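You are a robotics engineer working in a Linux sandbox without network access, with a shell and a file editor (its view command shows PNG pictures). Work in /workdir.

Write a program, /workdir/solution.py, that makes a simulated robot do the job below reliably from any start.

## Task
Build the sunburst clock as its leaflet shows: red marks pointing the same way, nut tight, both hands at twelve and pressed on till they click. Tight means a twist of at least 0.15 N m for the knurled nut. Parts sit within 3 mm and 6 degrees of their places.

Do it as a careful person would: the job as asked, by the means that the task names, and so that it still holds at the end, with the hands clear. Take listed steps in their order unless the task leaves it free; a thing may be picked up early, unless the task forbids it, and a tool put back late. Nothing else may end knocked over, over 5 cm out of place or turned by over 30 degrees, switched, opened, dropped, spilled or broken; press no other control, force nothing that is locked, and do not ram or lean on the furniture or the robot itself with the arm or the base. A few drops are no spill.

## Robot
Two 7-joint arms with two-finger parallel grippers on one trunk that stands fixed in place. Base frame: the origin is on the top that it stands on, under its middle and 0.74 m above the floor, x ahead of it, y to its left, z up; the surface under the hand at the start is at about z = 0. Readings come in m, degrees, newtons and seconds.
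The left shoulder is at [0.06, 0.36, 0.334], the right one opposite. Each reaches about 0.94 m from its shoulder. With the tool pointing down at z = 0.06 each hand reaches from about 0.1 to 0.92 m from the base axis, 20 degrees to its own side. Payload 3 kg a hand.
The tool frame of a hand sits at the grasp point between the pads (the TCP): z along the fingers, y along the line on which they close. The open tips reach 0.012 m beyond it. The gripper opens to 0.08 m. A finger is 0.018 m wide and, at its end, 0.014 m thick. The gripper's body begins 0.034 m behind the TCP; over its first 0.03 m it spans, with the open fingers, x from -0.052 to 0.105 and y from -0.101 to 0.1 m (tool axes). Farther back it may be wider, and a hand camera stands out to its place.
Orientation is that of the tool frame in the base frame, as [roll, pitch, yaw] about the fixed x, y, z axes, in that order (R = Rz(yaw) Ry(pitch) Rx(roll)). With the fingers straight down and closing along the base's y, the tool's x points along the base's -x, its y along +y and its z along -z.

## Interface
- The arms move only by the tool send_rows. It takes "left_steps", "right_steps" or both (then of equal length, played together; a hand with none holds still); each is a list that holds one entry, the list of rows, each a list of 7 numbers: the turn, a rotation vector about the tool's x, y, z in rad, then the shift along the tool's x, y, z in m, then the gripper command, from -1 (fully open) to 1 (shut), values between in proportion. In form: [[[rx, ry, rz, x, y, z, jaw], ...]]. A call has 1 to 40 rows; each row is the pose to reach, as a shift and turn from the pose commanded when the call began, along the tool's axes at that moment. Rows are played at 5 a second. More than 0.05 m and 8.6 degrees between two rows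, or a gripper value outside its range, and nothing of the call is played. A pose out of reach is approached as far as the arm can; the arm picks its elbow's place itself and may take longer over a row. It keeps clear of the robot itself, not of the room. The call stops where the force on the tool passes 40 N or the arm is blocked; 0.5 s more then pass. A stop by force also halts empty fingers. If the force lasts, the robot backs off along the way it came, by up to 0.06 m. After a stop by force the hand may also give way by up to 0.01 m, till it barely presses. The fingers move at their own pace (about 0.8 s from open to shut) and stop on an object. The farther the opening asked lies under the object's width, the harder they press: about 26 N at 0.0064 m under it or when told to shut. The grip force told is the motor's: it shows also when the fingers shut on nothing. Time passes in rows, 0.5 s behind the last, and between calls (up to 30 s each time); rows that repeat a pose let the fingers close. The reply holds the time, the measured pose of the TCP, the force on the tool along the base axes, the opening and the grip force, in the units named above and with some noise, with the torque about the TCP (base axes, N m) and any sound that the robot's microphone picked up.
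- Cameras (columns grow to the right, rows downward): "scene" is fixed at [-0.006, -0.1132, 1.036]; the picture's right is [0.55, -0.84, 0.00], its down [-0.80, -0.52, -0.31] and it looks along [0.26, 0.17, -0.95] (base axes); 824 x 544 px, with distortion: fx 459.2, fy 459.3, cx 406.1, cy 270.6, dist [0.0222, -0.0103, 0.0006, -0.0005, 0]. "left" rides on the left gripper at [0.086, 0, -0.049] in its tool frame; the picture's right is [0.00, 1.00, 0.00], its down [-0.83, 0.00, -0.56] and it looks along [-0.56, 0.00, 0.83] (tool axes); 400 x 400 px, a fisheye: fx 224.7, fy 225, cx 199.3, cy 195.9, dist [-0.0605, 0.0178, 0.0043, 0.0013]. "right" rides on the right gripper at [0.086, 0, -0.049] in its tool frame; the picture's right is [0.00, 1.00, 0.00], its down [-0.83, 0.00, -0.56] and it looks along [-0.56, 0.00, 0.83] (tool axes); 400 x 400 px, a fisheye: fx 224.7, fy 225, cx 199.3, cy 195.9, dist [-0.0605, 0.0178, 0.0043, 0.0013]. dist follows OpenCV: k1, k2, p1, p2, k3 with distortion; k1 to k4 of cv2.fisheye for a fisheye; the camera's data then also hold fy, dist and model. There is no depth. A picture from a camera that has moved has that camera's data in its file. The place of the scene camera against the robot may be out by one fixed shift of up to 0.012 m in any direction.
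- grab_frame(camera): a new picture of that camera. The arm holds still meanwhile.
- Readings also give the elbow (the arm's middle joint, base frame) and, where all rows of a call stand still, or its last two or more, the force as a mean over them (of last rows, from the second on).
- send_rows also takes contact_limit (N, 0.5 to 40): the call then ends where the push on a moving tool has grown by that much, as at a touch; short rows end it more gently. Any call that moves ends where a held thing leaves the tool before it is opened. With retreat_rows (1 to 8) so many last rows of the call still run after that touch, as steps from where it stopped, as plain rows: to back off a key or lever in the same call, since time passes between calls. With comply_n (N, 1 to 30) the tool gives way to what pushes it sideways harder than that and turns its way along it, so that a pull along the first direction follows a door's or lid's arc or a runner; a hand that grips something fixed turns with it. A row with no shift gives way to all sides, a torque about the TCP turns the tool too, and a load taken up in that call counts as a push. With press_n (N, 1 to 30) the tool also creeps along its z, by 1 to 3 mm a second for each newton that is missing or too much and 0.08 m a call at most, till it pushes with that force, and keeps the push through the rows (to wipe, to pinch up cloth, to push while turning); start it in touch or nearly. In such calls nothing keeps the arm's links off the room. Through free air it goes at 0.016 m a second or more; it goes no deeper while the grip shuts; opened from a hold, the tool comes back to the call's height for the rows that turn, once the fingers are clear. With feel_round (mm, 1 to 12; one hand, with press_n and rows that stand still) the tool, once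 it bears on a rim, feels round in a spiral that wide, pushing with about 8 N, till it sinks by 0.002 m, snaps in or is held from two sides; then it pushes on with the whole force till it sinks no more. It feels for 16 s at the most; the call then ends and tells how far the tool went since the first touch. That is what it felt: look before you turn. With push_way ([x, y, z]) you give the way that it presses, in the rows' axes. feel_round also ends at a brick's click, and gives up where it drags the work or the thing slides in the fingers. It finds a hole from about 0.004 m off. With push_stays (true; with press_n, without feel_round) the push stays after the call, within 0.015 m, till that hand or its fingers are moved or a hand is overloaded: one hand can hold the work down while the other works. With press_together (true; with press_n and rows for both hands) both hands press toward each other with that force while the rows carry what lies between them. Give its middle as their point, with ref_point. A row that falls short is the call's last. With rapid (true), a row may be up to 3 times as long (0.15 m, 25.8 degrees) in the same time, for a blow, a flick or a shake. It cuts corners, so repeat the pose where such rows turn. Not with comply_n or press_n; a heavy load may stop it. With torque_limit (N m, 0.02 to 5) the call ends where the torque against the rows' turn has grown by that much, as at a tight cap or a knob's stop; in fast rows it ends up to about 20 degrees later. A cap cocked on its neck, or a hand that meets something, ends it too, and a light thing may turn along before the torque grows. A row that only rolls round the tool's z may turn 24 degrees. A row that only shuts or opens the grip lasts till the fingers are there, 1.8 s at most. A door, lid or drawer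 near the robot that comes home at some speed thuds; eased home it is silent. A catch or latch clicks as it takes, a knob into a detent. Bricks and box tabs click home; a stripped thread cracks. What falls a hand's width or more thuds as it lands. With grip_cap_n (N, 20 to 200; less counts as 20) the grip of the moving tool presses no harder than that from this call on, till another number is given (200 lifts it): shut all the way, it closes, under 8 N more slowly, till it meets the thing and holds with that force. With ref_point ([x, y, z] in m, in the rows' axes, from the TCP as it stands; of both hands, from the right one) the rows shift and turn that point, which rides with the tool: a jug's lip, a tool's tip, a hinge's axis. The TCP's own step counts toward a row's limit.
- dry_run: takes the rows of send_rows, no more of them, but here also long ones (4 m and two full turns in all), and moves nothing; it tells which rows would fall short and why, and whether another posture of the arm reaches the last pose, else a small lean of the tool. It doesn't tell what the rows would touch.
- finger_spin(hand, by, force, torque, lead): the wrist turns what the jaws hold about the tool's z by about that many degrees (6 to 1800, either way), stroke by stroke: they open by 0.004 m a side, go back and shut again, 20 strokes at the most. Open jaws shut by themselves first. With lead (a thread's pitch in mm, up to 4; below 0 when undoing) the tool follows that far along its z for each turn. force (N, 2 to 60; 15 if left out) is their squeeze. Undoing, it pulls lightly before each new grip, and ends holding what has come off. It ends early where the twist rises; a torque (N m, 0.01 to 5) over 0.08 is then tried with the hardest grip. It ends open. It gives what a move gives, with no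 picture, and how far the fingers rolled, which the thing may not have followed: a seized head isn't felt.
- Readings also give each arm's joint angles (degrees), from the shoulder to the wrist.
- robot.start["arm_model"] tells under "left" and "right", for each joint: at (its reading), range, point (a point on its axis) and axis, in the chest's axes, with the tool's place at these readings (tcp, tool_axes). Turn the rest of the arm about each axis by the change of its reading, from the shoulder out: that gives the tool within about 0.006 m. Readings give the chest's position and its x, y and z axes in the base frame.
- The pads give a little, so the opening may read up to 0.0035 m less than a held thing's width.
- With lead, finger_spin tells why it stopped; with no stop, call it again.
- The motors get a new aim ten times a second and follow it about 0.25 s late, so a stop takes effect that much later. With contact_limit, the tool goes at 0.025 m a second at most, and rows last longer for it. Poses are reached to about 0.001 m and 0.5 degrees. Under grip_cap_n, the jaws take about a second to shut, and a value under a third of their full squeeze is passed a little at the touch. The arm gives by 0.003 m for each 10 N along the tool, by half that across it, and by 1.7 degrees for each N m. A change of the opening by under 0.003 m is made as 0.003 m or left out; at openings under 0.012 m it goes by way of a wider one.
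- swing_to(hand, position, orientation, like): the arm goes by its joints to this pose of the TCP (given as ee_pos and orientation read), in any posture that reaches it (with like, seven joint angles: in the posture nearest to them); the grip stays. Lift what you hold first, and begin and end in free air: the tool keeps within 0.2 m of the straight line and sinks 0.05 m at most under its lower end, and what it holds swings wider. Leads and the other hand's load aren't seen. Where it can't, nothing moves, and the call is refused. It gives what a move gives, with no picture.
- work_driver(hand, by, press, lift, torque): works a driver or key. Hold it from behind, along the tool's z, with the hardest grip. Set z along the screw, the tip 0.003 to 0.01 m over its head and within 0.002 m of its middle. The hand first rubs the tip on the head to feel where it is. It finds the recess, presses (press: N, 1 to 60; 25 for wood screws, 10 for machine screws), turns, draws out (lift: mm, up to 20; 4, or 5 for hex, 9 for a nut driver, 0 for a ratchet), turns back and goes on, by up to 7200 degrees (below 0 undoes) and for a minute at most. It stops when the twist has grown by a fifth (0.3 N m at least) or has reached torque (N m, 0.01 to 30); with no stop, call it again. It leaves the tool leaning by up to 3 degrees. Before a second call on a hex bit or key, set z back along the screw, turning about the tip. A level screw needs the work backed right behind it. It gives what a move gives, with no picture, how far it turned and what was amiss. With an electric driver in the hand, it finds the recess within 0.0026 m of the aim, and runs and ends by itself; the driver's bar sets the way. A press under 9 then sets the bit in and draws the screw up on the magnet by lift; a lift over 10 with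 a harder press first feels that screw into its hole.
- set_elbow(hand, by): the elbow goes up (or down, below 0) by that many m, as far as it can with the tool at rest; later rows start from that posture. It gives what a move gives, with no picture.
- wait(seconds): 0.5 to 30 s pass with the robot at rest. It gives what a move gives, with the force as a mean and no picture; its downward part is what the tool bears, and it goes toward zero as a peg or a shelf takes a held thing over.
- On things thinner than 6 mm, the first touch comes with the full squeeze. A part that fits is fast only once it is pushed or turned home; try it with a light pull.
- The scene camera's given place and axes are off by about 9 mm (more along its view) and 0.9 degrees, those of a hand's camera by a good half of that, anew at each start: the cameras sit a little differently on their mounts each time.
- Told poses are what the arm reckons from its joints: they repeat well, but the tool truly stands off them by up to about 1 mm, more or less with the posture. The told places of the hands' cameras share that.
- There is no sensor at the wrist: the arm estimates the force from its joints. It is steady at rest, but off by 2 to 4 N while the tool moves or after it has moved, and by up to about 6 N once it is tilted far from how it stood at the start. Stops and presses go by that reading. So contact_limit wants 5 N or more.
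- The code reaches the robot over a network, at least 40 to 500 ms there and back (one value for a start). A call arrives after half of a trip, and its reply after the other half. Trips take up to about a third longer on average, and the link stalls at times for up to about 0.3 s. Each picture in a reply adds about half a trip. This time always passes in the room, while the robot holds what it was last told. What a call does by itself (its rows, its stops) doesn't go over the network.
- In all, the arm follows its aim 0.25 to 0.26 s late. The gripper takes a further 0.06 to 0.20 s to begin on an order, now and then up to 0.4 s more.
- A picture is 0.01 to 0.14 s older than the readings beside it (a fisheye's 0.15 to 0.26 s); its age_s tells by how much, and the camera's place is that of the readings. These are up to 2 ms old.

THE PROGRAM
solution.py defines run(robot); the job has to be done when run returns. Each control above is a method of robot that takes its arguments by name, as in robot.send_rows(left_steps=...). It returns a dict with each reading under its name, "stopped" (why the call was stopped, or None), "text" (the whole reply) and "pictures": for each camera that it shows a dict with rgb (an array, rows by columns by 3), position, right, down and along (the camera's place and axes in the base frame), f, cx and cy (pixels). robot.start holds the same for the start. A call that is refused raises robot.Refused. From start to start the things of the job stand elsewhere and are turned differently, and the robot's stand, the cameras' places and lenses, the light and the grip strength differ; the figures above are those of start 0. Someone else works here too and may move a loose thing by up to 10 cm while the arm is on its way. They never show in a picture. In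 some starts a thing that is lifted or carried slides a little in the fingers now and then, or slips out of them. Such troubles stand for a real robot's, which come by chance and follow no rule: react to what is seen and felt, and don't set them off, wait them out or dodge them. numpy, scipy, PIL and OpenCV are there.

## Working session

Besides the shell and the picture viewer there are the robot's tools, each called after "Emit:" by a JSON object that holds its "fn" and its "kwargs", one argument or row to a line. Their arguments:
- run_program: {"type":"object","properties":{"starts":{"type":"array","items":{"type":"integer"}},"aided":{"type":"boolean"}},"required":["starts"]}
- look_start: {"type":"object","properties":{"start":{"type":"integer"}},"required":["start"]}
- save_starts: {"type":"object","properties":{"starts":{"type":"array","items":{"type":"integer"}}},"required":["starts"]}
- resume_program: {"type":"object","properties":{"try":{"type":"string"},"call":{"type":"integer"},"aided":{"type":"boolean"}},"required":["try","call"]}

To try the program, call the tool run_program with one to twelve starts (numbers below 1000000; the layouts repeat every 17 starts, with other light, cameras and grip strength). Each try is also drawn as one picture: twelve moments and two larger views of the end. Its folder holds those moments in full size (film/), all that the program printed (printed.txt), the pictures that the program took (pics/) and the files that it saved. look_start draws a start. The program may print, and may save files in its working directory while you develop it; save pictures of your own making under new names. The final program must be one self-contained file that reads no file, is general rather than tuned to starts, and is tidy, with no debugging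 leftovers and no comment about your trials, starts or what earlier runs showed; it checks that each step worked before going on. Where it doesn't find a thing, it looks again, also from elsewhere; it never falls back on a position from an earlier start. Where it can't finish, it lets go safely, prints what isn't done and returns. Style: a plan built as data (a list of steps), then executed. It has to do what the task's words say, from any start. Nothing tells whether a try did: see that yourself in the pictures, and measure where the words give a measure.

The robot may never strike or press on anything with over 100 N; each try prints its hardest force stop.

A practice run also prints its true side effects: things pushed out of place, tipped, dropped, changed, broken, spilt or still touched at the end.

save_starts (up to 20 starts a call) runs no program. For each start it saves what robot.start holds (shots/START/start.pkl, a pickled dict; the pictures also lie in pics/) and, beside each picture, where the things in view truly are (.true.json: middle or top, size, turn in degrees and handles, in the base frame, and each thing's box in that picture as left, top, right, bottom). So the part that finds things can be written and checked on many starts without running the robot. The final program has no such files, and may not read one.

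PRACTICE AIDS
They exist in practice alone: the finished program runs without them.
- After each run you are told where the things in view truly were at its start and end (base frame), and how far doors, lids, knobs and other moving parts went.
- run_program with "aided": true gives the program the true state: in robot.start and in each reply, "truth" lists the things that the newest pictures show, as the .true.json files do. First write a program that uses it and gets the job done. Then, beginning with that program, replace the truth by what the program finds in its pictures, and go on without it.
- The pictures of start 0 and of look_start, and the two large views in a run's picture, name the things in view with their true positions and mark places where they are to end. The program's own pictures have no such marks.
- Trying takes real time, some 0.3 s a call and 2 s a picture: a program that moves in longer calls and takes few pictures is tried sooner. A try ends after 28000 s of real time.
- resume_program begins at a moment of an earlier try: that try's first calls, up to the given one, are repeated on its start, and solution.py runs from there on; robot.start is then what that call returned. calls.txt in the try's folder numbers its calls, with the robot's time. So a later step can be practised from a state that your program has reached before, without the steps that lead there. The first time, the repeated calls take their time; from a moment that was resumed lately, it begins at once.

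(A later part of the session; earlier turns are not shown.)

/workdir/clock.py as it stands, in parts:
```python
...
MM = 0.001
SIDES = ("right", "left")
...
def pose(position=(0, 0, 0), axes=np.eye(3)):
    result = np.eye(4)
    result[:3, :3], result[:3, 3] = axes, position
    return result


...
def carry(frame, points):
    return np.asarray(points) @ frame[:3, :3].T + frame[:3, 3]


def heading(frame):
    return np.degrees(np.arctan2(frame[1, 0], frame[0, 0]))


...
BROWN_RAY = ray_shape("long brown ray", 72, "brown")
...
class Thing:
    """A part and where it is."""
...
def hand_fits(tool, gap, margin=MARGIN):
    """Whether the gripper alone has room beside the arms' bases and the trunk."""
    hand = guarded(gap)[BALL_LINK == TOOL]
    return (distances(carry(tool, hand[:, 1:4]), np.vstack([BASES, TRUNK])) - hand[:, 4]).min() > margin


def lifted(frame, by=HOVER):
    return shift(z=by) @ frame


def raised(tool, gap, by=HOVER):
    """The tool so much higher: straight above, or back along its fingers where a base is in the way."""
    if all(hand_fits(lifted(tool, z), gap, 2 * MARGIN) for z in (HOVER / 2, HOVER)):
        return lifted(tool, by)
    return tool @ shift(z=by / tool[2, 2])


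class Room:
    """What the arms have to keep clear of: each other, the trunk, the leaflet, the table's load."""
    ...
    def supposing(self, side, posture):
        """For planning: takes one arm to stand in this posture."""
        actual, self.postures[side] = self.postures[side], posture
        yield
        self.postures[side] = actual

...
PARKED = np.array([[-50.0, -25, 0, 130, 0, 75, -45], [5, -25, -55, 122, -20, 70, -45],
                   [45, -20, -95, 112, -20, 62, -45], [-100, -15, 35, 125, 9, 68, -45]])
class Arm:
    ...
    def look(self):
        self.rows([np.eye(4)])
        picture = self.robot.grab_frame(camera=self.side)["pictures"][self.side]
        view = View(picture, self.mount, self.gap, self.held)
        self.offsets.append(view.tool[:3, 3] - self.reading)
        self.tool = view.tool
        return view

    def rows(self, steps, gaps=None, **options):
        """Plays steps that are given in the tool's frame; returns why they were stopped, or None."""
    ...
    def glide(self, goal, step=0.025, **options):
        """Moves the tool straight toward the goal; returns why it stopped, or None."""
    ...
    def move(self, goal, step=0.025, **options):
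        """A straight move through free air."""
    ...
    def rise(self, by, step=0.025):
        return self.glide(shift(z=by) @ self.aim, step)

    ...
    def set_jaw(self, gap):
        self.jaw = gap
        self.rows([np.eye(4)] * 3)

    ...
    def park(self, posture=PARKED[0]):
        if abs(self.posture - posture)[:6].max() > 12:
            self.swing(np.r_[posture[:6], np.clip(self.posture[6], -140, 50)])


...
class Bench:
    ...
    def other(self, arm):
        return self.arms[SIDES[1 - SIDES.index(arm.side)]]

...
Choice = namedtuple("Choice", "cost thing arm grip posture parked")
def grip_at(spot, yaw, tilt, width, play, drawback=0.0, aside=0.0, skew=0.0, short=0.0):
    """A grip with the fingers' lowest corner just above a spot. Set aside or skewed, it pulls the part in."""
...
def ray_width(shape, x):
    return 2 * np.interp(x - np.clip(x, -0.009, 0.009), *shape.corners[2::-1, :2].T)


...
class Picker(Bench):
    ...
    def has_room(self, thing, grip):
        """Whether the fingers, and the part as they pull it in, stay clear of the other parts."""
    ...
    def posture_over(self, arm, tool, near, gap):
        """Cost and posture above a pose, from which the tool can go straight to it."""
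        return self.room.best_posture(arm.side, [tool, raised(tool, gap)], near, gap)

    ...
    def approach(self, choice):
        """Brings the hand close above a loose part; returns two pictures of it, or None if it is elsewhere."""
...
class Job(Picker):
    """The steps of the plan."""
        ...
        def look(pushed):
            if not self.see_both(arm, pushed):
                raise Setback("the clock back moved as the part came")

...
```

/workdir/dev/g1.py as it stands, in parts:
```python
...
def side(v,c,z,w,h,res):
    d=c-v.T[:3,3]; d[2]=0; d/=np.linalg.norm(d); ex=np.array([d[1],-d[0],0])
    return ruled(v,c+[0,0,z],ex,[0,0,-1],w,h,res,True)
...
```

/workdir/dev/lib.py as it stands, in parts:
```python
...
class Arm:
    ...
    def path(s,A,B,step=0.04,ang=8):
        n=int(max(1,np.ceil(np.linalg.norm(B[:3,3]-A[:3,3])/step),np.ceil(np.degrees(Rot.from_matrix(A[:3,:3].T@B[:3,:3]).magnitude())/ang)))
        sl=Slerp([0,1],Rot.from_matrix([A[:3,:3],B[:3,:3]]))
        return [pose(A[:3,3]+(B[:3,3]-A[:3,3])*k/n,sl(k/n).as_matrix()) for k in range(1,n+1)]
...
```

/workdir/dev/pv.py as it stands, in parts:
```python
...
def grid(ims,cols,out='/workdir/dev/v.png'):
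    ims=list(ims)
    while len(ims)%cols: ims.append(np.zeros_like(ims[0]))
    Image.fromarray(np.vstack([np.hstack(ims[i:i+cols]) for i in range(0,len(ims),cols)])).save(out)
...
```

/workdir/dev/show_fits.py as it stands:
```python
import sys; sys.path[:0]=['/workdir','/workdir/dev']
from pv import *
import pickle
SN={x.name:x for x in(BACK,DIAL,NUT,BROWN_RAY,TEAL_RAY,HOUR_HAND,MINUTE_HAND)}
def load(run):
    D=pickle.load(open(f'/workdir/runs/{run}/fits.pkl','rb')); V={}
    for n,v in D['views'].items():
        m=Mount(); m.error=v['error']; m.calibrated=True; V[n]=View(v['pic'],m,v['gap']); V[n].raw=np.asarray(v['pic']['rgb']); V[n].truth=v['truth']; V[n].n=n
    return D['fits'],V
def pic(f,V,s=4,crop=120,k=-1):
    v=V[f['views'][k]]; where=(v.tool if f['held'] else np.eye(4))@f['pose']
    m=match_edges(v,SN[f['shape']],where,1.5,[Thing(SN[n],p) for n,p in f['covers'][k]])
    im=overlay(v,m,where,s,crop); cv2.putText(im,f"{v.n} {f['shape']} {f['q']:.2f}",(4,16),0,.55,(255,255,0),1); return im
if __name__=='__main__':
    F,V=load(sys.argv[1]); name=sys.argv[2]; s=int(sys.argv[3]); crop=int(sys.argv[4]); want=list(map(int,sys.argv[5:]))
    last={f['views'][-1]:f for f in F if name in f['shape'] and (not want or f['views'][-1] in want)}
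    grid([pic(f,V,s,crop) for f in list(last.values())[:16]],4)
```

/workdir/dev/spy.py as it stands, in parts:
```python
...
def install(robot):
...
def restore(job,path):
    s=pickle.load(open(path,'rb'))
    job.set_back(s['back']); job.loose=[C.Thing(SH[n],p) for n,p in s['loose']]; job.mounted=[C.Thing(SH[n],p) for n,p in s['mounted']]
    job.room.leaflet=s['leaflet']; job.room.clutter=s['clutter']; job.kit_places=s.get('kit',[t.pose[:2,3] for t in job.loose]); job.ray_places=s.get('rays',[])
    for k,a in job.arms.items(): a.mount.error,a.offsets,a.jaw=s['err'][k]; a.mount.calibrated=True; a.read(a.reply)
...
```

```bash
cd /workdir && grep -h "DROP\|seek_near" runs/053_start{39,43,46,5,22}/log.txt | cut -c1-260 | grep -v "False False" ; echo; grep "DROP\|seek_near" runs/053_start18/log.txt | cut -c1-260 | head -12; echo; grep -A45 "== 3" runs/053_start5/log.txt | grep -v "refit_propped\|candidates" | cut -c1-215 | head -24
```

```text
   seek_near short teal ray [251. 340.] [250.3 339.8   9.7] (80, 0) [([0.249, 0.332, 0.014], 80.0, 0), ([0.217, 0.087, 0.022], 164.0, 0), ([0.313, -0.012, 0.022], -76.0, 0)]
DROP 9 hour hand mode 2 [293.  65.  99.]
   seek_near hour hand [293.  65.] [293.2  65.   40.9] (-18, 3) [([0.306, 0.061, 0.045], -106.0, 0)]
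DROP 4 short teal ray mode 2 [301.  33.  79.]
   seek_near short teal ray [301.  33.] [322.   46.7  16. ] (-61, 19) [([0.304, 0.353, 0.014], 77.0, 0), ([0.397, 0.335, 0.014], 79.0, 0), ([0.315, 0.051, 0.022], -61.0, 180)]
   seek_near short teal ray [319.  44.] [320.6  45.   17.8] (-62, 13) [([0.304, 0.353, 0.014], 77.0, 0), ([0.397, 0.335, 0.014], 79.0, 0), ([0.315, 0.05, 0.022], -61.0, 180)]
   seek_near short teal ray [306. 362.] [399.2 343.7   9.7] (78, 0) [([0.304, 0.353, 0.014], 77.0, 0), ([0.397, 0.335, 0.014], 79.0, 0), ([0.315, 0.05, 0.022], -61.0, 180)]
DROP 5 short teal ray mode 0 [490. 326.  71.]
   seek_near short teal ray [491. 326.] [491.4 326.2  10.2] (81, 9) [([0.441, 0.328, 0.014], 81.0, 0), ([0.294, 0.038, 0.022], -61.0, 0), ([0.489, 0.318, 0.014], 81.0, 180)]
DROP 9 hour hand mode 1 [190. -99.  72.]
   seek_near hour hand [191. -99.] [191.5 -99.9   0.4] (-24, 0) [([0.203, -0.105, 0.005], -115.0, 0)]
DROP 3 long brown ray mode 1 [215. -90.  81.]
   seek_near long brown ray [216. -90.] [213.9 -89.    3. ] (112, 4) [([0.212, -0.083, 0.01], 113.0, 5), ([0.431, -0.242, 0.022], 3.0, 0), ([0.296, -0.331, 0.022], -117.0, 0)]
DROP 5 short teal ray mode 0 [215.   7.  70.]
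   seek_near short teal ray [216.   7.] [216.4   7.6   8.9] (105, 6) [([0.217, -0.001, 0.014], 105.0, 0), ([0.382, -0.314, 0.022], -57.0, 0), ([0.398, 0.054, 0.014], 108.0, 0)]
DROP 7 dial mode 1 [ 416. -330.  112.]
   seek_near dial [ 434. -381.] [ 422.6 -336.8   19. ] (-101, 19) [([0.424, -0.339, 0.025], 172.0, 19)]
DROP 1 long brown ray mode 1 [413. 203. 107.]
   seek_near long brown ray [414. 203.] [413.  202.7   0.2] (37, 0) [([0.205, 0.352, 0.014], 80.0, 0), ([0.298, 0.339, 0.014], 82.0, 0), ([0.418, 0.207, 0.004], 37.0, 0)]
   seek_near long brown ray [204. 346.] [171.  378.7   9.8] (108, 11) [([0.17, 0.386, 0.01], 108.0, 6), ([0.225, 0.001, 0.022], -137.0, 0), ([0.384, 0.038, 0.022], -17.0, 0)]
   seek_near long brown ray [171. 379.] [171.4 379.4  10. ] (107, 0) [([0.17, 0.386, 0.01], 108.0, 6), ([0.225, 0.001, 0.022], -137.0, 0), ([0.384, 0.038, 0.022], -17.0, 0)]
   seek_near long brown ray [171. 379.] [170.5 378.8   7.3] (107, 10) [([0.17, 0.386, 0.01], 108.0, 6), ([0.225, 0.001, 0.022], -137.0, 0), ([0.384, 0.038, 0.022], -17.0, 0)]
   seek_near long brown ray [171. 379.] [170.5 378.5   7.2] (107, 10) [([0.17, 0.386, 0.01], 108.0, 6), ([0.225, 0.001, 0.022], -137.0, 0), ([0.384, 0.038, 0.022], -17.0, 0)]
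   seek_near long brown ray [180. 500.] [166.6 394.3   9.9] (-70, 0) [([0.17, 0.386, 0.01], 108.0, 6), ([0.225, 0.001, 0.022], -137.0, 0), ([0.384, 0.038, 0.022], -17.0, 0)]
DROP 3 long brown ray mode 1 [384. 296.  92.]
   seek_near long brown ray [384. 297.] [383.9 296.1   9.4] (88, 3) [([0.384, 0.302, 0.014], 89.0, 0), ([0.296, 0.024, 0.022], -138.0, 0), ([0.454, 0.057, 0.022], -18.0, 0)]
DROP 5 short teal ray mode 0 [342. 326.  71.]
   seek_near short teal ray [342. 326.] [341.5 325.8   8.3] (82, 0) [([0.247, 0.332, 0.014], 80.0, 0), ([0.341, 0.318, 0.014], 82.0, 0), ([0.382, 0.009, 0.022], -78.0, 0)]
DROP 6 short teal ray mode 1 [440. 271.  70.]
   seek_near short teal ray [440. 272.] [453.2 270.2   5.7] (57, 30) [([0.451, 0.262, 0.01], 57.0, 29), ([0.289, 0.111, 0.022], 162.0, 0), ([0.382, 0.009, 0.022], -78.0, 0)]
   seek_near short teal ray [453. 270.] [452.2 270.5   5.4] (61, 32) [([0.451, 0.262, 0.01], 62.0, 31), ([0.289, 0.111, 0.022], 162.0, 0), ([0.382, 0.009, 0.022], -78.0, 0)]

DROP 3 long brown ray mode 0 [431. 431.  71.]
   seek_near long brown ray [431. 432.] [430.8 432.1  10.7] (103, 0) [([0.43, 0.438, 0.014], 103.0, 0), ([0.284, 0.062, 0.022], -128.0, 0), ([0.434, 0.124, 0.022], -8.0, 0)]
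DROP 5 short teal ray mode 2 [253. 147.  78.]
   seek_near short teal ray [253. 147.] [253.4 146.9  19.2] (172, 6) [([0.294, 0.397, 0.014], 97.0, 0), ([0.262, 0.147, 0.022], 173.0, 0), ([0.372, 0.063, 0.022], -67.0, 0)]
DROP 7 dial mode 2 [339. 137.  86.]
   seek_near dial [384. 168.] [339.8 136.8  26.9] (-9, 0) [([0.34, 0.137, 0.033], -99.0, 0)]
DROP 9 hour hand mode 1 [292. -17. 106.]
   seek_near hour hand [292. -17.] [390.7 116.6  47.9] (93, 0) [([0.281, -0.037, 0.005], -138.0, 90)]
   seek_near hour hand [391. 117.] False False [([0.281, -0.037, 0.005], -138.0, 90)]
   seek_near hour hand [291. -27.] [406.7  52.2  48. ] (41, 0) [([0.281, -0.037, 0.005], -138.0, 90)]
   seek_near hour hand [407.  52.] False False [([0.281, -0.037, 0.005], -138.0, 90)]
   seek_near hour hand [291. -27.] [313.8  81.8  18.1] (3, 0) [([0.281, -0.037, 0.005], -138.0, 90)]

== 3 long brown ray at 8 call 145 t=216.1 real=365
choice None
choice ('left', 'cost 21.1 drawback 18.4 yaw 30 tilt 45 x -41 open 40 parked -50.0', array([ 19.,   2.,  28., 165., -20.,  58.,  -6.]), array([203.43, 346.62,  10.25]))
   fit#151 recognise long brown ray q=0.74 n=90 d=[-0.58 -0.36  0.02  0.08  0.01 -0.2 ] at=[203.68 345.98  10.27]
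   fit#151 recognise long brown ray q=0.74 n=90 d=[ 0.89 -0.12  0.03  0.08  0.01 -1.53] at=[203.69 345.98  10.28]
   fit#151 recognise long brown ray q=0.43 n=90 d=[ 1.06 -0.89  0.09  0.04 -0.06  2.25] at=[205.37 357.73  10.34]
   fit#151 confirm short teal ray q=0.79 n=76 d=[ 0.09 -0.09 -0.33 -0.05 -0.04  0.04] at=[250.65 339.65   9.85]
 #152 approach l {'contact_limit': 8.0} z=42.5 F=[-0.6, -0.4, -0.5] T=0.0 gap=0.0396/0.0 
   fit#154 approach long brown ray q=0.78 n=90 d=[ 0.3  -0.22 -0.08  0.02  0.    0.09] at=[203.96 346.24  10.19]
 #155 close_on l {'contact_limit': 7.0} z=25.9 F=[-0.3, -2.2, -1.4] T=0.08 gap=0.0396/0.0 
 #156 close_on l {'contact_limit': 7.0} z=27.9 F=[0.0, -1.9, -2.5] T=0.1 gap=0.0396/0.1 
 #157 close_on l {'contact_limit': 7.0} z=26.6 F=[0.6, -2.3, -2.4] T=-0.08 gap=0.0396/0.0 
 #158 close_on l {'contact_limit': 6.0} z=25.0 F=[0.3, -0.8, -0.7] T=0.05 gap=0.0396/0.1 ['stopped in row 5 (left hand): the force on the tool changed by as much as was asked; the commanded pose now li']
 #161 close_on l {} z=25.3 F=[0.2, -1.5, -1.8] T=0.14 gap=0.0/30.6 ['stopped in row 1 (left hand): the held thing left the tool; the commanded pose is now the measured one']
choice None
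choice ('right', 'cost 21.9 drawback 17.7 yaw 30 tilt 38 x -41 open 40 parked -50.0', array([ 34.,  44.,  46., 121.,  42.,  -5.,  90.]), array([203.96, 346.24,  10.19]))
   fit#171 recognise long brown ray q=0.09 n=90 d=[-0.28 -4.33 -0.05  0.01  0.    6.01] at=[208.16 345.18  10.14]
   fit#171 recognise long brown ray q=0.19 n=90 d=[-0.78 -0.67 -0.16 -0.   -0.06 -1.38] at=[183.57 340.77  10.02]
   fit#171 recognise long brown ray q=0.42 n=90 d=[-12.29  -0.29   0.22   0.     0.    -3.25] at=[175.26 366.6   10.41]
   seek_near long brown ray [204. 346.] [171.  378.7   9.8] (108, 11) [([0.17, 0.386, 0.01], 108.0, 6), ([0.225, 0.001, 0.022], -137.0, 0), ([0.384, 0.038, 0.022], -17.0, 0)]
choice None
```

```bash
cd /workdir && grep -A40 "== 6" runs/053_start39/log.txt | grep -v "refit_propped\|candidates" | cut -c1-215 | head -24; echo; grep -A200 "== 6" runs/053_start22/log.txt | grep -v "refit_propped\|candidates\|confirm\|q=0.[0-5]" | cut -c1-215 | head -60
```

```text
== 6 short teal ray at 10 call 235 t=363.9 real=466
choice None
choice ('right', 'cost 10.5 drawback 5.3 yaw 168 tilt 0 x 22 open 31 parked 45.0', array([ 58.,  57.,  25.,  73., -25.,  56.,  19.]), array([250.86, 339.75,   9.97]))
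 #240 swing_to REFUSED it found no way there; nothing moved
 #242 swing_to REFUSED it found no way there; nothing moved
 #244 swing_to REFUSED it found no way there; nothing moved
 #246 swing_to REFUSED it found no way there; nothing moved
 #248 swing_to REFUSED it found no way there; nothing moved
 #250 swing_to REFUSED it found no way there; nothing moved
 #252 swing_to REFUSED it found no way there; nothing moved
 #254 swing_to REFUSED it found no way there; nothing moved
 #256 swing_to REFUSED it found no way there; nothing moved
 #258 swing_to REFUSED it found no way there; nothing moved
 #260 swing_to REFUSED it found no way there; nothing moved
 #262 swing_to REFUSED it found no way there; nothing moved
 #264 swing_to REFUSED it found no way there; nothing moved
 #266 swing_to REFUSED it found no way there; nothing moved
 #268 swing_to REFUSED it found no way there; nothing moved
 #270 swing_to REFUSED it found no way there; nothing moved
choice None
choice ('right', 'cost 12.9 drawback 9.9 yaw -168 tilt 20 x -41 open 30 parked -50.0', array([ 55.,  37.,  17., 114., -11.,  12., -14.]), array([250.86, 339.75,   9.97]))
 #272 swing_to REFUSED it found no way there; nothing moved
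 #273 swing_to REFUSED it found no way there; nothing moved
 #275 swing_to REFUSED it found no way there; nothing moved

== 6 short teal ray at 10 call 331 t=479.0 real=558
choice None
choice ('right', 'cost 11.7 drawback 5.3 yaw 168 tilt 0 x 22 open 31 parked 45.0', array([ 58.,  57.,  24.,  73., -25.,  56.,  19.]), array([249.92, 340.28,   9.57]))
 #339 swing_to REFUSED it found no way there; nothing moved
 #341 swing_to REFUSED it found no way there; nothing moved
 #343 swing_to REFUSED it found no way there; nothing moved
 #345 swing_to REFUSED it found no way there; nothing moved
 #347 swing_to REFUSED it found no way there; nothing moved
 #349 swing_to REFUSED it found no way there; nothing moved
 #351 swing_to REFUSED it found no way there; nothing moved
 #353 swing_to REFUSED it found no way there; nothing moved
 #355 swing_to REFUSED it found no way there; nothing moved
 #357 swing_to REFUSED it found no way there; nothing moved
 #359 swing_to REFUSED it found no way there; nothing moved
 #361 swing_to REFUSED it found no way there; nothing moved
 #363 swing_to REFUSED it found no way there; nothing moved
 #365 swing_to REFUSED it found no way there; nothing moved
 #367 swing_to REFUSED it found no way there; nothing moved
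 #369 swing_to REFUSED it found no way there; nothing moved
choice None
choice ('right', 'cost 13.6 drawback 10.9 yaw 12 tilt 30 x -41 open 30 parked -50.0', array([  47.,   39.,   22.,  120.,  -29.,   -3., -181.]), array([249.92, 340.28,   9.57]))
 #371 swing_to REFUSED it found no way there; nothing moved
 #372 swing_to REFUSED it found no way there; nothing moved
 #373 swing_to REFUSED it found no way there; nothing moved
 #375 swing_to REFUSED it found no way there; nothing moved
 #376 swing_to REFUSED it found no way there; nothing moved
 #377 swing_to REFUSED it found no way there; nothing moved
 #379 swing_to REFUSED it found no way there; nothing moved
 #380 swing_to REFUSED it found no way there; nothing moved
 #381 swing_to REFUSED it found no way there; nothing moved
 #382 swing_to REFUSED it found no way there; nothing moved
 #383 swing_to REFUSED it found no way there; nothing moved
 #384 swing_to REFUSED it found no way there; nothing moved
 #385 swing_to REFUSED it found no way there; nothing moved
 #386 swing_to REFUSED it found no way there; nothing moved
 #387 swing_to REFUSED it found no way there; nothing moved
 #388 swing_to REFUSED it found no way there; nothing moved
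choice None
choice ('left', 'cost 14.3 drawback 11.5 yaw 12 tilt 45 x -26 open 34 parked -50.0', array([ 29.,   1.,  19., 165., -34.,  56., -10.]), array([249.92, 340.28,   9.57]))
   fit#396 recognise short teal ray q=0.99 n=76 d=[-0.32  2.09 -0.38 -0.01 -0.11  0.02] at=[247.81 340.33   9.19]
   fit#396 recognise short teal ray q=0.99 n=76 d=[ 0.2  -0.86 -0.37 -0.01 -0.1  -0.17] at=[247.8  340.32   9.19]
 #397 approach l {'contact_limit': 8.0} z=41.4 F=[-0.9, -0.4, 0.2] T=-0.09 gap=0.0353/0.0 
   fit#399 approach short teal ray q=1.00 n=76 d=[-0.52 -0.13  0.43  0.02  0.06  0.18] at=[247.84 339.8    9.61]
 #400 close_on l {'contact_limit': 7.0} z=25.9 F=[-0.5, -2.2, -0.9] T=0.0 gap=0.0353/0.1 
 #401 close_on l {'contact_limit': 6.0} z=24.9 F=[-0.3, -1.9, -0.1] T=0.03 gap=0.0353/0.0 ['stopped in row 5 (left hand): the force on the tool changed by as much as was asked; the commanded pose now li']
   fit#406 recognise short teal ray q=0.94 n=69 d=[ 0.02  0.15  0.41  0.02 -0.05  0.05] at=[242.56 352.36  10.02]
 #410 set_down l {'contact_limit': 8.0} z=29.0 F=[-0.6, -3.5, 0.5] T=-0.02 gap=0.0194/35.4 
 #411 set_down l {'contact_limit': 6.0} z=25.0 F=[-0.7, -3.9, 4.0] T=0.02 gap=0.0194/35.0 
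choice ('left', 'cost 1.4 drawback 0.0 yaw 180 tilt 0 x 0 open 32 parked -50.0', array([ 16.,   5.,  -8., 160.,   3.,  15.,  89.]), array([435.39, 313.57,  10.85]))
   fit#419 recognise short teal ray q=1.00 n=76 d=[-0.07  0.9  -0.98  0.06  0.05 -0.17] at=[434.48 313.6    9.86]
   fit#419 recognise short teal ray q=1.00 n=76 d=[-0.08  0.9  -0.96  0.06  0.06  0.9 ] at=[434.48 313.6    9.88]
 #420 approach l {'contact_limit': 8.0} z=39.5 F=[-2.0, -1.0, 1.3] T=-0.02 gap=0.0324/0.1 
   fit#422 approach short teal ray q=1.00 n=76 d=[-0.38 -0.06  0.33 -0.06  0.11  0.11] at=[434.5  313.21  10.19]
   fit#422 take short teal ray q=0.99 n=152 d=[ 0.16  0.03 -0.14 -0.02  0.05 -0.03] at=[434.49 313.38  10.05]
 #423 close_on l {'contact_limit': 7.0} z=24.0 F=[0.0, -1.0, 2.0] T=-0.01 gap=0.0324/0.1 
   fit#426 take short teal ray q=0.97 n=70 d=[ 0.11 -0.41 -0.   -0.01 -0.03 -0.17] at=[434.9  313.44  10.05]
DROP 6 short teal ray mode 1 [440. 271.  70.]
   seek_near short teal ray [440. 272.] [453.2 270.2   5.7] (57, 30) [([0.451, 0.262, 0.01], 57.0, 29), ([0.289, 0.111, 0.022], 162.0, 0), ([0.382, 0.009, 0.022], -78.0, 0)]
choice ('left', 'cost 13.5 drawback 11.2 yaw 158 tilt 10 x 22 open 36 parked -50.0', array([ 20.,  17.,  -3., 137., -23.,  50.,  68.]), array([453.21, 270.21,   5.66]))
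   fit#442 recognise short teal ray q=1.00 n=76 d=[-0.04  0.24  0.03 -0.02 -0.14  0.11] at=[453.01 270.28   5.81]
```

```bash
cd /workdir && ls shots | head -30 | tr '\n' ' '; cat > dev/t27.py <<'EOF'
import sys; sys.path[:0]=['/workdir','/workdir/dev']
from show_fits import *
import glob
seen={}
for p in sorted(glob.glob('/workdir/runs/0[45]*_start*/state0.pkl')):
    run=p.split('/')[-2]; k=int(run.split('start')[1])%17
    seen[k]=(run,pickle.load(open(p,'rb')))
for k in sorted(seen):
    run,s=seen[k]; out=[]
    for n,P in s['loose']:
        pts=carry(P,SN[n].corners)[:,:2]
        d=min(norm(pts-c,axis=1).min() for c in ((.06,.36),(.06,-.36))); d0=min(norm(P[:2,3]-c) for c in ((.06,.36),(.06,-.36))); dt=norm(P[:2,3]-(-.01,0))
        if d0<.21 or dt<.18: out.append(f"{n[:10]} ({P[0,3]*1e3:.0f},{P[1,3]*1e3:.0f}) h{heading(P):.0f} d{d0*1e3:.0f}/{d*1e3:.0f} t{dt*1e3:.0f}")
    R=[P for n,P in s['loose'] if 'ray' in n]
    print(k,run,'back',(s['back'][:2,3]*1e3).round(),'rays x',round(min(P[0,3] for P in R)*1e3),round(max(P[0,3] for P in R)*1e3),'y',round(np.mean([P[1,3] for P in R])*1e3),out)
EOF
python dev/t27.py
```

```text
0 1 10 11 12 13 14 15 16 2 3 4 5 6 7 8 9 0 050_start34 back [260. -25.] rays x 166 400 y 265 ['nut (222,-246) h5 d198/186 t338', 'minute han (35,-230) h35 d132/127 t234', 'hour hand (6,-136) h106 d231/225 t136', 'long brown (166,263) h89 d144/106 t316', 'short teal (213,263) h89 d181/158 t345']
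1 053_start18 back [341. 136.] rays x 246 479 y 417 ['minute han (85,-220) h108 d142/137 t240', 'long brown (246,398) h97 d190/176 t473']
2 050_start36 back [297.  72.] rays x 262 498 y 312 ['long brown (262,309) h90 d209/196 t412']
3 050_start37 back [336.  72.] rays x 244 473 y 348 ['long brown (244,322) h101 d187/169 t410']
4 050_start38 back [302.   6.] rays x 237 469 y 236 ['nut (89,-116) h0 d246/233 t153', 'minute han (251,-391) h20 d194/188 t470', 'hour hand (46,-248) h-159 d112/104 t255', 'long brown (237,253) h79 d206/189 t354']
5 053_start5 back [294.  65.] rays x 203 435 y 330 ['minute han (215,-252) h-20 d189/183 t338', 'short teal (250,340) h80 d191/177 t428', 'long brown (203,347) h80 d144/131 t407']
6 051_start40 back [341.  98.] rays x 273 503 y 371 ['minute han (205,-310) h146 d154/130 t377', 'hour hand (103,-53) h-57 d310/284 t125']
7 051_start41 back [375. -25.] rays x 324 550 y 253 []
8 051_start42 back [348.   7.] rays x 335 570 y 244 []
9 053_start43 back [256. 109.] rays x 260 490 y 348 ['long brown (260,371) h76 d201/184 t459']
10 051_start44 back [355. 100.] rays x 241 474 y 366 ['minute han (254,-320) h-145 d198/153 t415', 'long brown (241,346) h98 d181/168 t428']
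11 051_start45 back [311.  47.] rays x -81 487 y 177 ['nut (100,-116) h-0 d247/234 t160', 'minute han (148,-210) h51 d174/168 t263', 'hour hand (168,-260) h-100 d147/121 t316', 'short teal (-81,-361) h-102 d141/128 t368']
12 053_start46 back [ 338. -247.] rays x 170 395 y 27 []
13 051_start47 back [417.   2.] rays x 270 501 y 261 []
14 051_start48 back [227. -19.] rays x 274 499 y 229 ['dial (250,-308) h-99 d197/140 t403']
15 049_start32 back [331.  65.] rays x 194 427 y 323 ['minute han (268,-352) h125 d208/186 t448', 'long brown (194,308) h96 d144/124 t369', 'short teal (240,314) h96 d186/172 t401']
16 050_start33 back [295. -51.] rays x 196 431 y 181 ['nut (118,-205) h-0 d166/153 t242', 'hour hand (248,-306) h-157 d195/161 t400']
```

```bash
cd /workdir && grep -A14 "== 3" runs/053_start39/log.txt | cut -c1-200; grep -A14 "== 3" runs/053_start22/log.txt | cut -c1-200; cat > dev/t28.py <<'EOF'
import sys; sys.path[:0]=['/workdir','/workdir/dev']
from show_fits import *
F,V=load('053_start5')
ims=[cv2.resize(V[n].raw,None,fx=1.5,fy=1.5) for n in (151,154)]
F,V=load('053_start43')
n=[f['views'][-1] for f in F if f['who']=='recognise' and f['shape'].startswith('short') and abs(f['pose'][0,3]-.49)<.01]
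print(n)
ims+=[cv2.resize(V[k].raw,None,fx=1.5,fy=1.5) for k in (n[0],n[-1])]
grid(ims,2)
EOF
python dev/t28.py
```

```text
== 3 long brown ray at 8 call 117 t=187.4 real=341
choice None
choice ('left', 'cost 21.1 drawback 18.4 yaw 30 tilt 45 x -41 open 40 parked -50.0', array([ 19.,   1.,  28., 165., -20.,  58.,  -6.]), array([204.5 , 347.03,  10.62]))
   fit#123 recognise long brown ray q=0.78 n=90 d=[-0.92  0.38 -0.04  0.08  0.02 -0.22] at=[203.96 346.19  10.58]
   fit#123 recognise long brown ray q=0.77 n=90 d=[ 0.53  0.68 -0.06  0.08  0.02  0.69] at=[203.94 346.19  10.56]
   fit#123 recognise long brown ray q=0.43 n=90 d=[-0.35 -0.44 -0.1   0.01 -0.08  2.12] at=[205.63 357.95  10.52]
   fit#123 confirm short teal ray q=0.78 n=76 d=[-0.26 -0.15 -0.31 -0.03 -0.02 -0.01] at=[250.86 339.75   9.97]
 #124 approach l {'contact_limit': 8.0} z=43.1 F=[-0.2, -1.3, 3.4] T=0.19 gap=0.0394/0.1 
   fit#126 approach long brown ray q=0.76 n=90 d=[-0.13 -0.07 -0.07  0.01  0.08 -0.01] at=[204.01 346.05  10.51]
 #127 close_on l {'contact_limit': 7.0} z=26.8 F=[-0.9, -1.9, 3.3] T=0.02 gap=0.0394/0.1 
 #128 close_on l {'contact_limit': 6.0} z=25.0 F=[-0.6, -2.2, 4.0] T=0.01 gap=0.0394/0.0 ['stopped in row 5 (left hand): the force on the tool changed by as much as was asked; the commanded pose now l
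   fit#133 recognise long brown ray q=0.31 n=77 d=[ 4.07 -0.65  0.18 -0.   -0.02 -0.7 ] at=[182.4  348.39  10.69]
   fit#133 recognise long brown ray q=0.74 n=84 d=[-0.05  0.13  0.16  0.01  0.21 -0.11] at=[177.05 360.74  10.66]
   fit#133 recognise long brown ray q=0.45 n=55 d=[-0.24  0.56  0.21 -0.   -0.01  1.31] at=[191.1  322.25  10.72]
 #137 set_down l {'contact_limit': 8.0} z=27.7 F=[0.1, -0.7, 3.7] T=0.23 gap=0.0156/26.5 
== 3 long brown ray at 8 call 132 t=197.7 real=347
choice None
choice ('left', 'cost 21.1 drawback 18.4 yaw 30 tilt 45 x -41 open 40 parked -50.0', array([ 19.,   2.,  28., 165., -20.,  58.,  -6.]), array([203.48, 346.55,  10.11]))
   fit#138 recognise long brown ray q=0.73 n=90 d=[ 0.04  0.41 -0.    0.08 -0.   -0.24] at=[203.08 346.66  10.1 ]
   fit#138 recognise long brown ray q=0.71 n=90 d=[ 0.03  0.43 -0.    0.09 -0.    0.82] at=[203.06 346.66  10.11]
   fit#138 recognise long brown ray q=0.42 n=90 d=[ 0.12 -0.18  0.03  0.01 -0.07  2.35] at=[204.78 358.47  10.14]
   fit#138 confirm short teal ray q=0.76 n=76 d=[ 0.43  0.04 -0.34 -0.03  0.02 -0.11] at=[249.92 340.28   9.57]
 #139 approach l {'contact_limit': 8.0} z=42.3 F=[-0.7, -2.3, -1.7] T=0.0 gap=0.0403/0.1 
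 #140 approach l {'contact_limit': 8.0} z=43.4 F=[-0.2, -2.2, -1.8] T=0.0 gap=0.0403/0.1 
   fit#142 approach long brown ray q=0.80 n=90 d=[ 0.09 -0.21  0.05  0.02 -0.02  0.08] at=[203.3  346.71  10.15]
 #143 close_on l {'contact_limit': 7.0} z=26.6 F=[-0.9, -2.6, -0.9] T=-0.11 gap=0.0403/0.1 
 #144 close_on l {'contact_limit': 6.0} z=24.7 F=[-0.6, -1.6, -0.2] T=-0.11 gap=0.0403/0.0 ['stopped in row 8 (left hand): the force on the tool changed by as much as was asked; the commanded pose now
   fit#149 recognise long brown ray q=0.29 n=76 d=[0.   0.61 0.25 0.   0.01 0.05] at=[182.36 344.45  10.4 ]
   fit#149 recognise long brown ray q=0.81 n=83 d=[-0.11 -0.33  1.37 -0.03 -0.39 -1.2 ] at=[178.78 358.16  11.52]
   fit#149 recognise long brown ray q=0.36 n=53 d=[ 0.66 -1.74  0.28 -0.    0.03 -2.22] at=[192.05 319.41  10.43]
[157, 157, 157, 382, 382, 382, 404, 404, 404, 446, 446, 446]
```

View /workdir/dev/v.png

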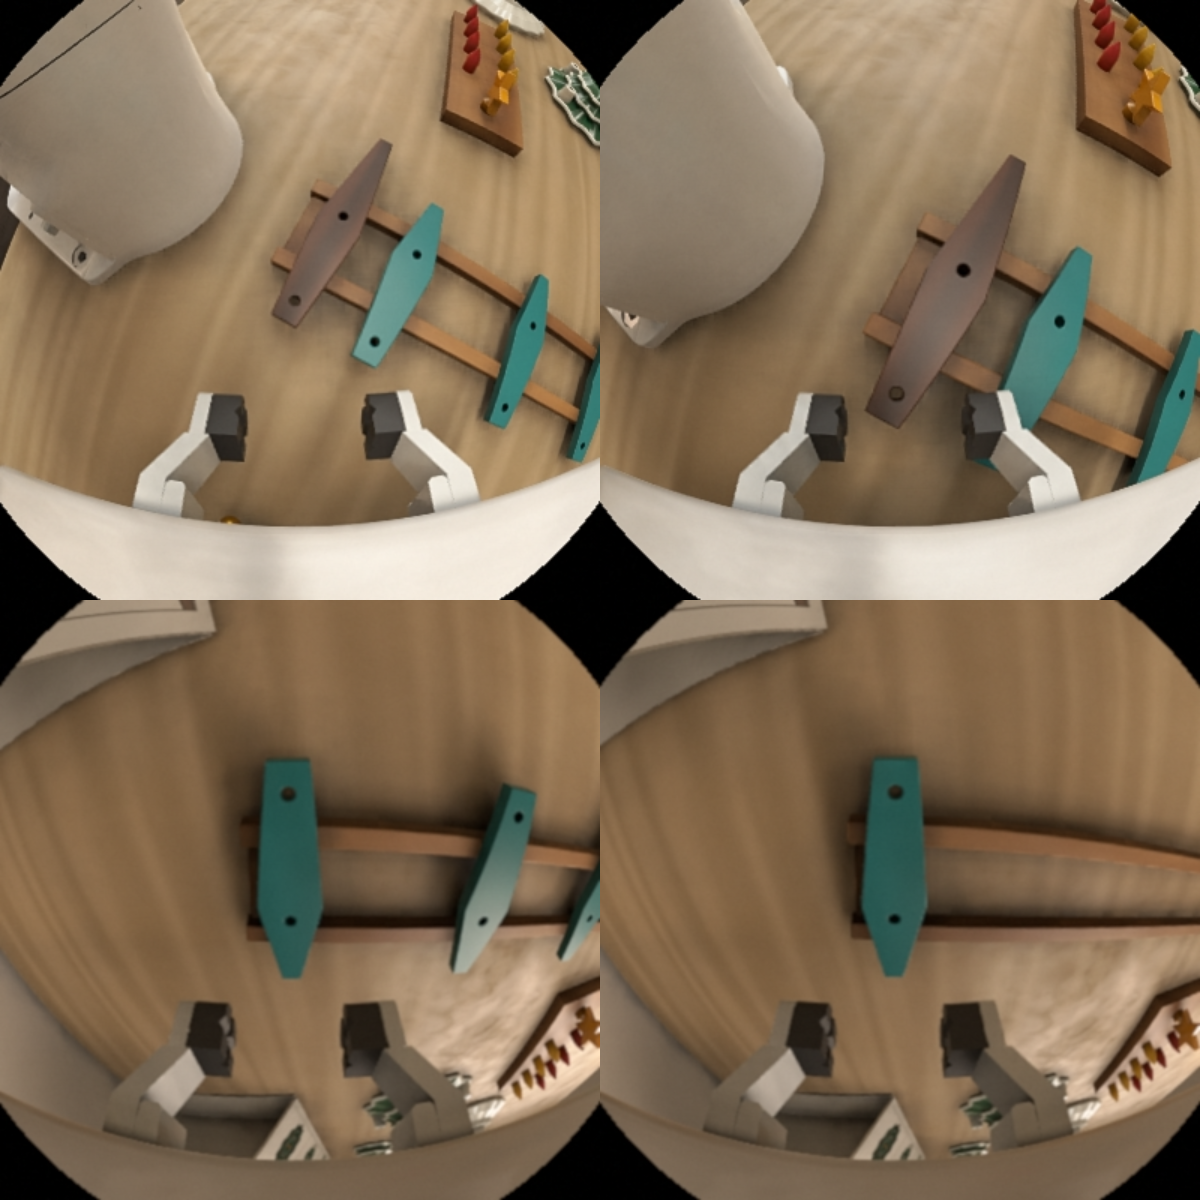

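```bash
cd /workdir && cat > dev/t29.py <<'EOF'
import sys; sys.path[:0]=['/workdir','/workdir/dev']
from show_fits import *
import spy
def mk(path):
    j=Job.__new__(Job); j.room=Room(); s=pickle.load(open(path,'rb'))
    j.back=j.room.clock=s['back']; j.loose=[Thing(SN[n],p) for n,p in s['loose']]; j.mounted=[Thing(SN[n],p) for n,p in s['mounted']]
    j.room.leaflet=s['leaflet']; j.room.clutter=s['clutter']; j.kit_places=s['kit']; j.ray_places=s['rays']; j.barred=[]; j.misses=[]; j.last_seen={}
    j.room.postures={k:PARKED[0] for k in SIDES}
    class A:
        def __init__(a,side): a.side=side; a.posture=PARKED[0]; a.held=None
    j.arms={k:A(k) for k in SIDES}
    return j
if __name__=='__main__':
    j=mk(f'/workdir/runs/{sys.argv[1]}/state{sys.argv[2]}.pkl')
    t=min([t for t in j.loose if t.shape is BROWN_RAY],key=lambda t:t.pose[0,3]); print(t.pose[:3,3],heading(t.pose))
    for x,yaw,tilt in product((-.04,-.032,-.025,-.015,0,.012,.022,.035,.045),(0,180),(0,-10,-20,-30,15,30,38,45,52)):
        out=[]
        for skew in (0,12,-12,22,-22,30,-30,38,-38,45,-45):
            g=grip_at((x,0,0),yaw,tilt,ray_width(t.shape,x),.0055,skew=skew); tool=t.pose@g.tool
            if not hand_fits(tool,g.opening): continue
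            best=[]
            for arm in j.arms.values():
                c=np.inf
                for P in PARKED:
                    with j.room.supposing(j.other(arm).side,P): c=min(c,j.posture_over(arm,tool,PARKED[0],g.opening)[0])
                    if c<np.inf: break
                if c<np.inf: best.append(f'{arm.side[0]}{c:.0f}')
            if best: out.append(f"s{skew}:{'/'.join(best)}{'' if j.has_room(t,g) else '(X)'}")
        if out: print(x,yaw,tilt,out,flush=True)
EOF
timeout 550 python dev/t29.py 053_start5 2
```

```text
[0.2  0.35 0.01] 79.78029785757172
-0.04 0 -20 ['s38:r3/l5', 's45:r2/l5(X)']
-0.04 180 38 ['s30:r3/l5', 's38:r3/l5']
-0.04 180 45 ['s30:r3/l3', 's38:r3/l4', 's45:r3/l3(X)']
-0.04 180 52 ['s30:r4/l3', 's38:r3/l2', 's45:r3/l2(X)']
-0.032 0 -20 ['s45:r2/l5(X)']
-0.032 180 38 ['s38:r3/l5']
-0.032 180 45 ['s38:r3/l4', 's45:r3/l4(X)']
-0.032 180 52 ['s30:r4/l2', 's38:r3/l2', 's45:r3/l2(X)']
-0.025 0 -20 ['s45:r3/l5(X)']
-0.025 180 38 ['s38:r3/l5(X)']
-0.025 180 45 ['s38:r3/l3(X)', 's45:r3/l2(X)']
-0.025 180 52 ['s38:r3/l2', 's45:r2/l2']
-0.015 180 45 ['s38:r4/l3(X)', 's45:r3/l2']
-0.015 180 52 ['s38:r3/l2', 's45:r3/l2']
0 180 45 ['s45:r3/l3(X)']
0 180 52 ['s45:r3/l2(X)']
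0.012 180 52 ['s45:r4/l3(X)']
```

```bash
cd /workdir && cat > dev/skew.py <<'EOF'
import sys; sys.path[:0]=['/workdir','/workdir/dev']
import spy, clock as C, numpy as np, cv2
from clock import *
def run(robot,state,x,yaw,tilt,skew,side='left',deep=5,pics=False):
    s=spy.install(robot); j=C.Job(s); spy.restore(j,state)
    t=min([t for t in j.loose if t.shape is BROWN_RAY],key=lambda t:t.pose[0,3])
    g=grip_at((x,0,0),yaw,tilt,ray_width(t.shape,x),.0055,skew=skew)
    arm=j.arms[side]; j.other(arm).park()
    c,p=j.posture_over(arm,t.pose@g.tool,arm.posture,g.opening); print('cost',c,p)
    print(j.approach(Choice(c,t,arm,g,p,PARKED[0])) is not None)
    ims=[]
    def show(tag):
        v=arm.look(); u=[u for u in s.truth if 'brown' in u['name'] and u['centre'][1]>.25]
        ims.append(np.asarray(v.pic['rgb'])[130:330,100:300])
        print(tag,'gap',arm.gap,'z',round(arm.tool[2,3]*1e3,1),'F',arm.force,[(k['centre'],k['yaw'],k['tilt']) for k in u])
    arm.move(t.pose@g.tool,.002,contact_limit=7)
    if deep and arm.glide(lifted(t.pose@g.tool,-deep*MM),.7*MM,contact_limit=6): arm.rise(.5*MM); print('touched')
    show('down')
    gaps=list(np.arange(g.opening,g.width,-.0035))
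    if pics:
        for gap in gaps[1:]: arm.set_jaw(gap); show('step')
    else: arm.rows([np.eye(4)]*len(gaps),gaps); arm.jaw=gaps[-1]; show('steps')
    arm.set_jaw(0.); show('shut')
    arm.glide(raised(arm.aim,g.opening),.015); show('up')
    while len(ims)%4: ims.append(ims[0]*0)
    cv2.imwrite('seq.png',cv2.resize(np.vstack([np.hstack(ims[i:i+4]) for i in range(0,len(ims),4)])[...,::-1],None,fx=1.6,fy=1.6))
    print('width',g.width)
EOF
cat > solution.py <<'EOF'
import sys; sys.path[:0]=['/workdir','/workdir/dev']; import skew
def run(robot): skew.run(robot,'/workdir/runs/053_start5/state2.pkl',-.04,180,45,30,pics=True)
EOF
sed -n 143,147p runs/053_start5/calls.txt
```

```text
143 215.3 s send_rows
144 216.1 s send_rows
145 216.2 s grab_frame
146 219.0 s send_rows
147 220.1 s swing_to
```

Emit:
{"fn": "resume_program", "kwargs": {
  "try": "053_start5",
  "call": 145,
  "aided": true
}}

```text
start 5: the program ran to its end; ended at 251 s after 35 calls; force stops 0; side effects: clock long is still touched; picture: runs/054_start5/film.png
truly, at the start (base frame, m): clock back middle [0.304, 0.062, 0.028], turned -107.0 degrees; long brown ray middle [0.205, 0.352, 0.014], turned 80.0 degrees; long brown ray middle [0.298, 0.339, 0.014], turned 82.0 degrees; long brown ray middle [0.39, 0.326, 0.014], turned 84.0 degrees; short teal ray middle [0.249, 0.332, 0.014], turned 80.0 degrees; short teal ray middle [0.342, 0.319, 0.014], turned 82.0 degrees; short teal ray middle [0.435, 0.306, 0.014], turned 84.0 degrees; clock dial middle [0.444, -0.258, 0.007], turned -133.0 degrees; knurled nut middle [0.312, -0.175, 0.005], turned -1.0 degrees; short hour hand middle [0.307, -0.236, 0.005], turned 68.0 degrees; long minute hand middle [0.235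, -0.258, 0.005], turned -110.0 degrees; clock leaflet middle [0.66, 0.082, 0.133], turned -91.0 degrees; medium tree tier middle [0.445, 0.635, 0.031], turned -108.0 degrees; ray rest middle [0.317, 0.328, 0.005], turned -98.0 degrees; star middle [0.29, 0.5, 0.035], turned -90.0 degrees; yellow peg light middle [0.309, 0.547, 0.025], turned -150.0 degrees
truly, at the end (base frame, m): clock back middle [0.304, 0.062, 0.028], turned -107.0 degrees; long brown ray middle [0.176, 0.367, 0.074], turned 109.0 degrees; long brown ray middle [0.225, 0.001, 0.022], turned -137.0 degrees; long brown ray middle [0.384, 0.038, 0.022], turned -17.0 degrees; short teal ray middle [0.249, 0.332, 0.014], turned 80.0 degrees; short teal ray middle [0.342, 0.319, 0.014], turned 82.0 degrees; short teal ray middle [0.435, 0.306, 0.014], turned 84.0 degrees; clock dial middle [0.444, -0.258, 0.007], turned -133.0 degrees; knurled nut middle [0.312, -0.175, 0.005], turned -1.0 degrees; short hour hand middle [0.307, -0.236, 0.005], turned 68.0 degrees; long minute hand middle [0.235, -0.258, 0.005], turned -110.0 degrees; ray rest middle [0.317, 0.328, 0.005], turned -98.0 degrees; star middle [0.29, 0.5, 0.035], turned -90.0 degrees; red peg light middle [0.271, 0.547, 0.025], turned -150.0 degrees; yellow peg light middle [0.309, 0.547, 0.025], turned -150.0 degrees; red peg light middle [0.271, 0.583, 0.025], turned 170.0 degrees
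cost 2.7093543471326145 [ 19.4    1.51  27.87 164.74 -19.54  58.25  -5.59]
True
touched
down gap 0.0396 z 24.3 F [-0.6 -1.3  0.7] [([0.205, 0.352, 0.014], 80.0, 0)]
step gap 0.0365 z 25.6 F [-0.8 -0.8 -0.5] [([0.205, 0.352, 0.014], 80.0, 0)]
step gap 0.0324 z 25.5 F [-0.8 -0.7 -0.6] [([0.204, 0.353, 0.014], 78.0, 0)]
step gap 0.0295 z 25.5 F [-0.8 -0.7 -0.5] [([0.198, 0.354, 0.014], 87.0, 0)]
step gap 0.0254 z 25.5 F [-0.8 -0.7 -0.5] [([0.189, 0.356, 0.014], 98.0, 0)]
step gap 0.0226 z 25.4 F [-0.8 -0.7 -0.5] [([0.189, 0.355, 0.014], 97.0, 0)]
shut gap 0.0156 z 24.8 F [-1.  -0.4  0.2] [([0.176, 0.367, 0.014], 109.0, 2)]
up gap 0.0154 z 84.5 F [ 1.5 -0.2 -1.5] [([0.176, 0.367, 0.074], 109.0, 2)]
width 0.020703333333333334
```

View /workdir/runs/054_start5/seq.png

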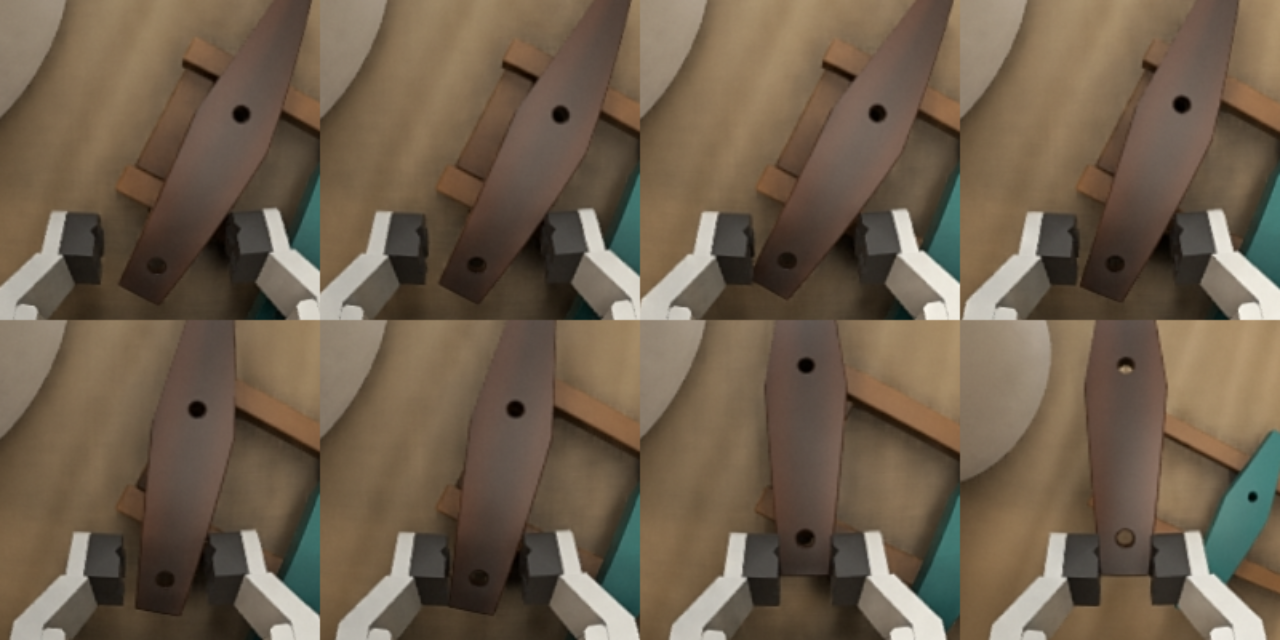

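```bash
cd /workdir && sed -i 's/gaps=list(np.arange(g.opening,g.width,-.0035))/gaps=list(np.arange(g.opening,g.width-.009,-.003))/' dev/skew.py && cat > solution.py <<'EOF'
import sys; sys.path[:0]=['/workdir','/workdir/dev']; import skew
def run(robot): skew.run(robot,'/workdir/runs/053_start5/state2.pkl',-.04,180,45,30,pics=False)
EOF
```

```text
(no output)
```

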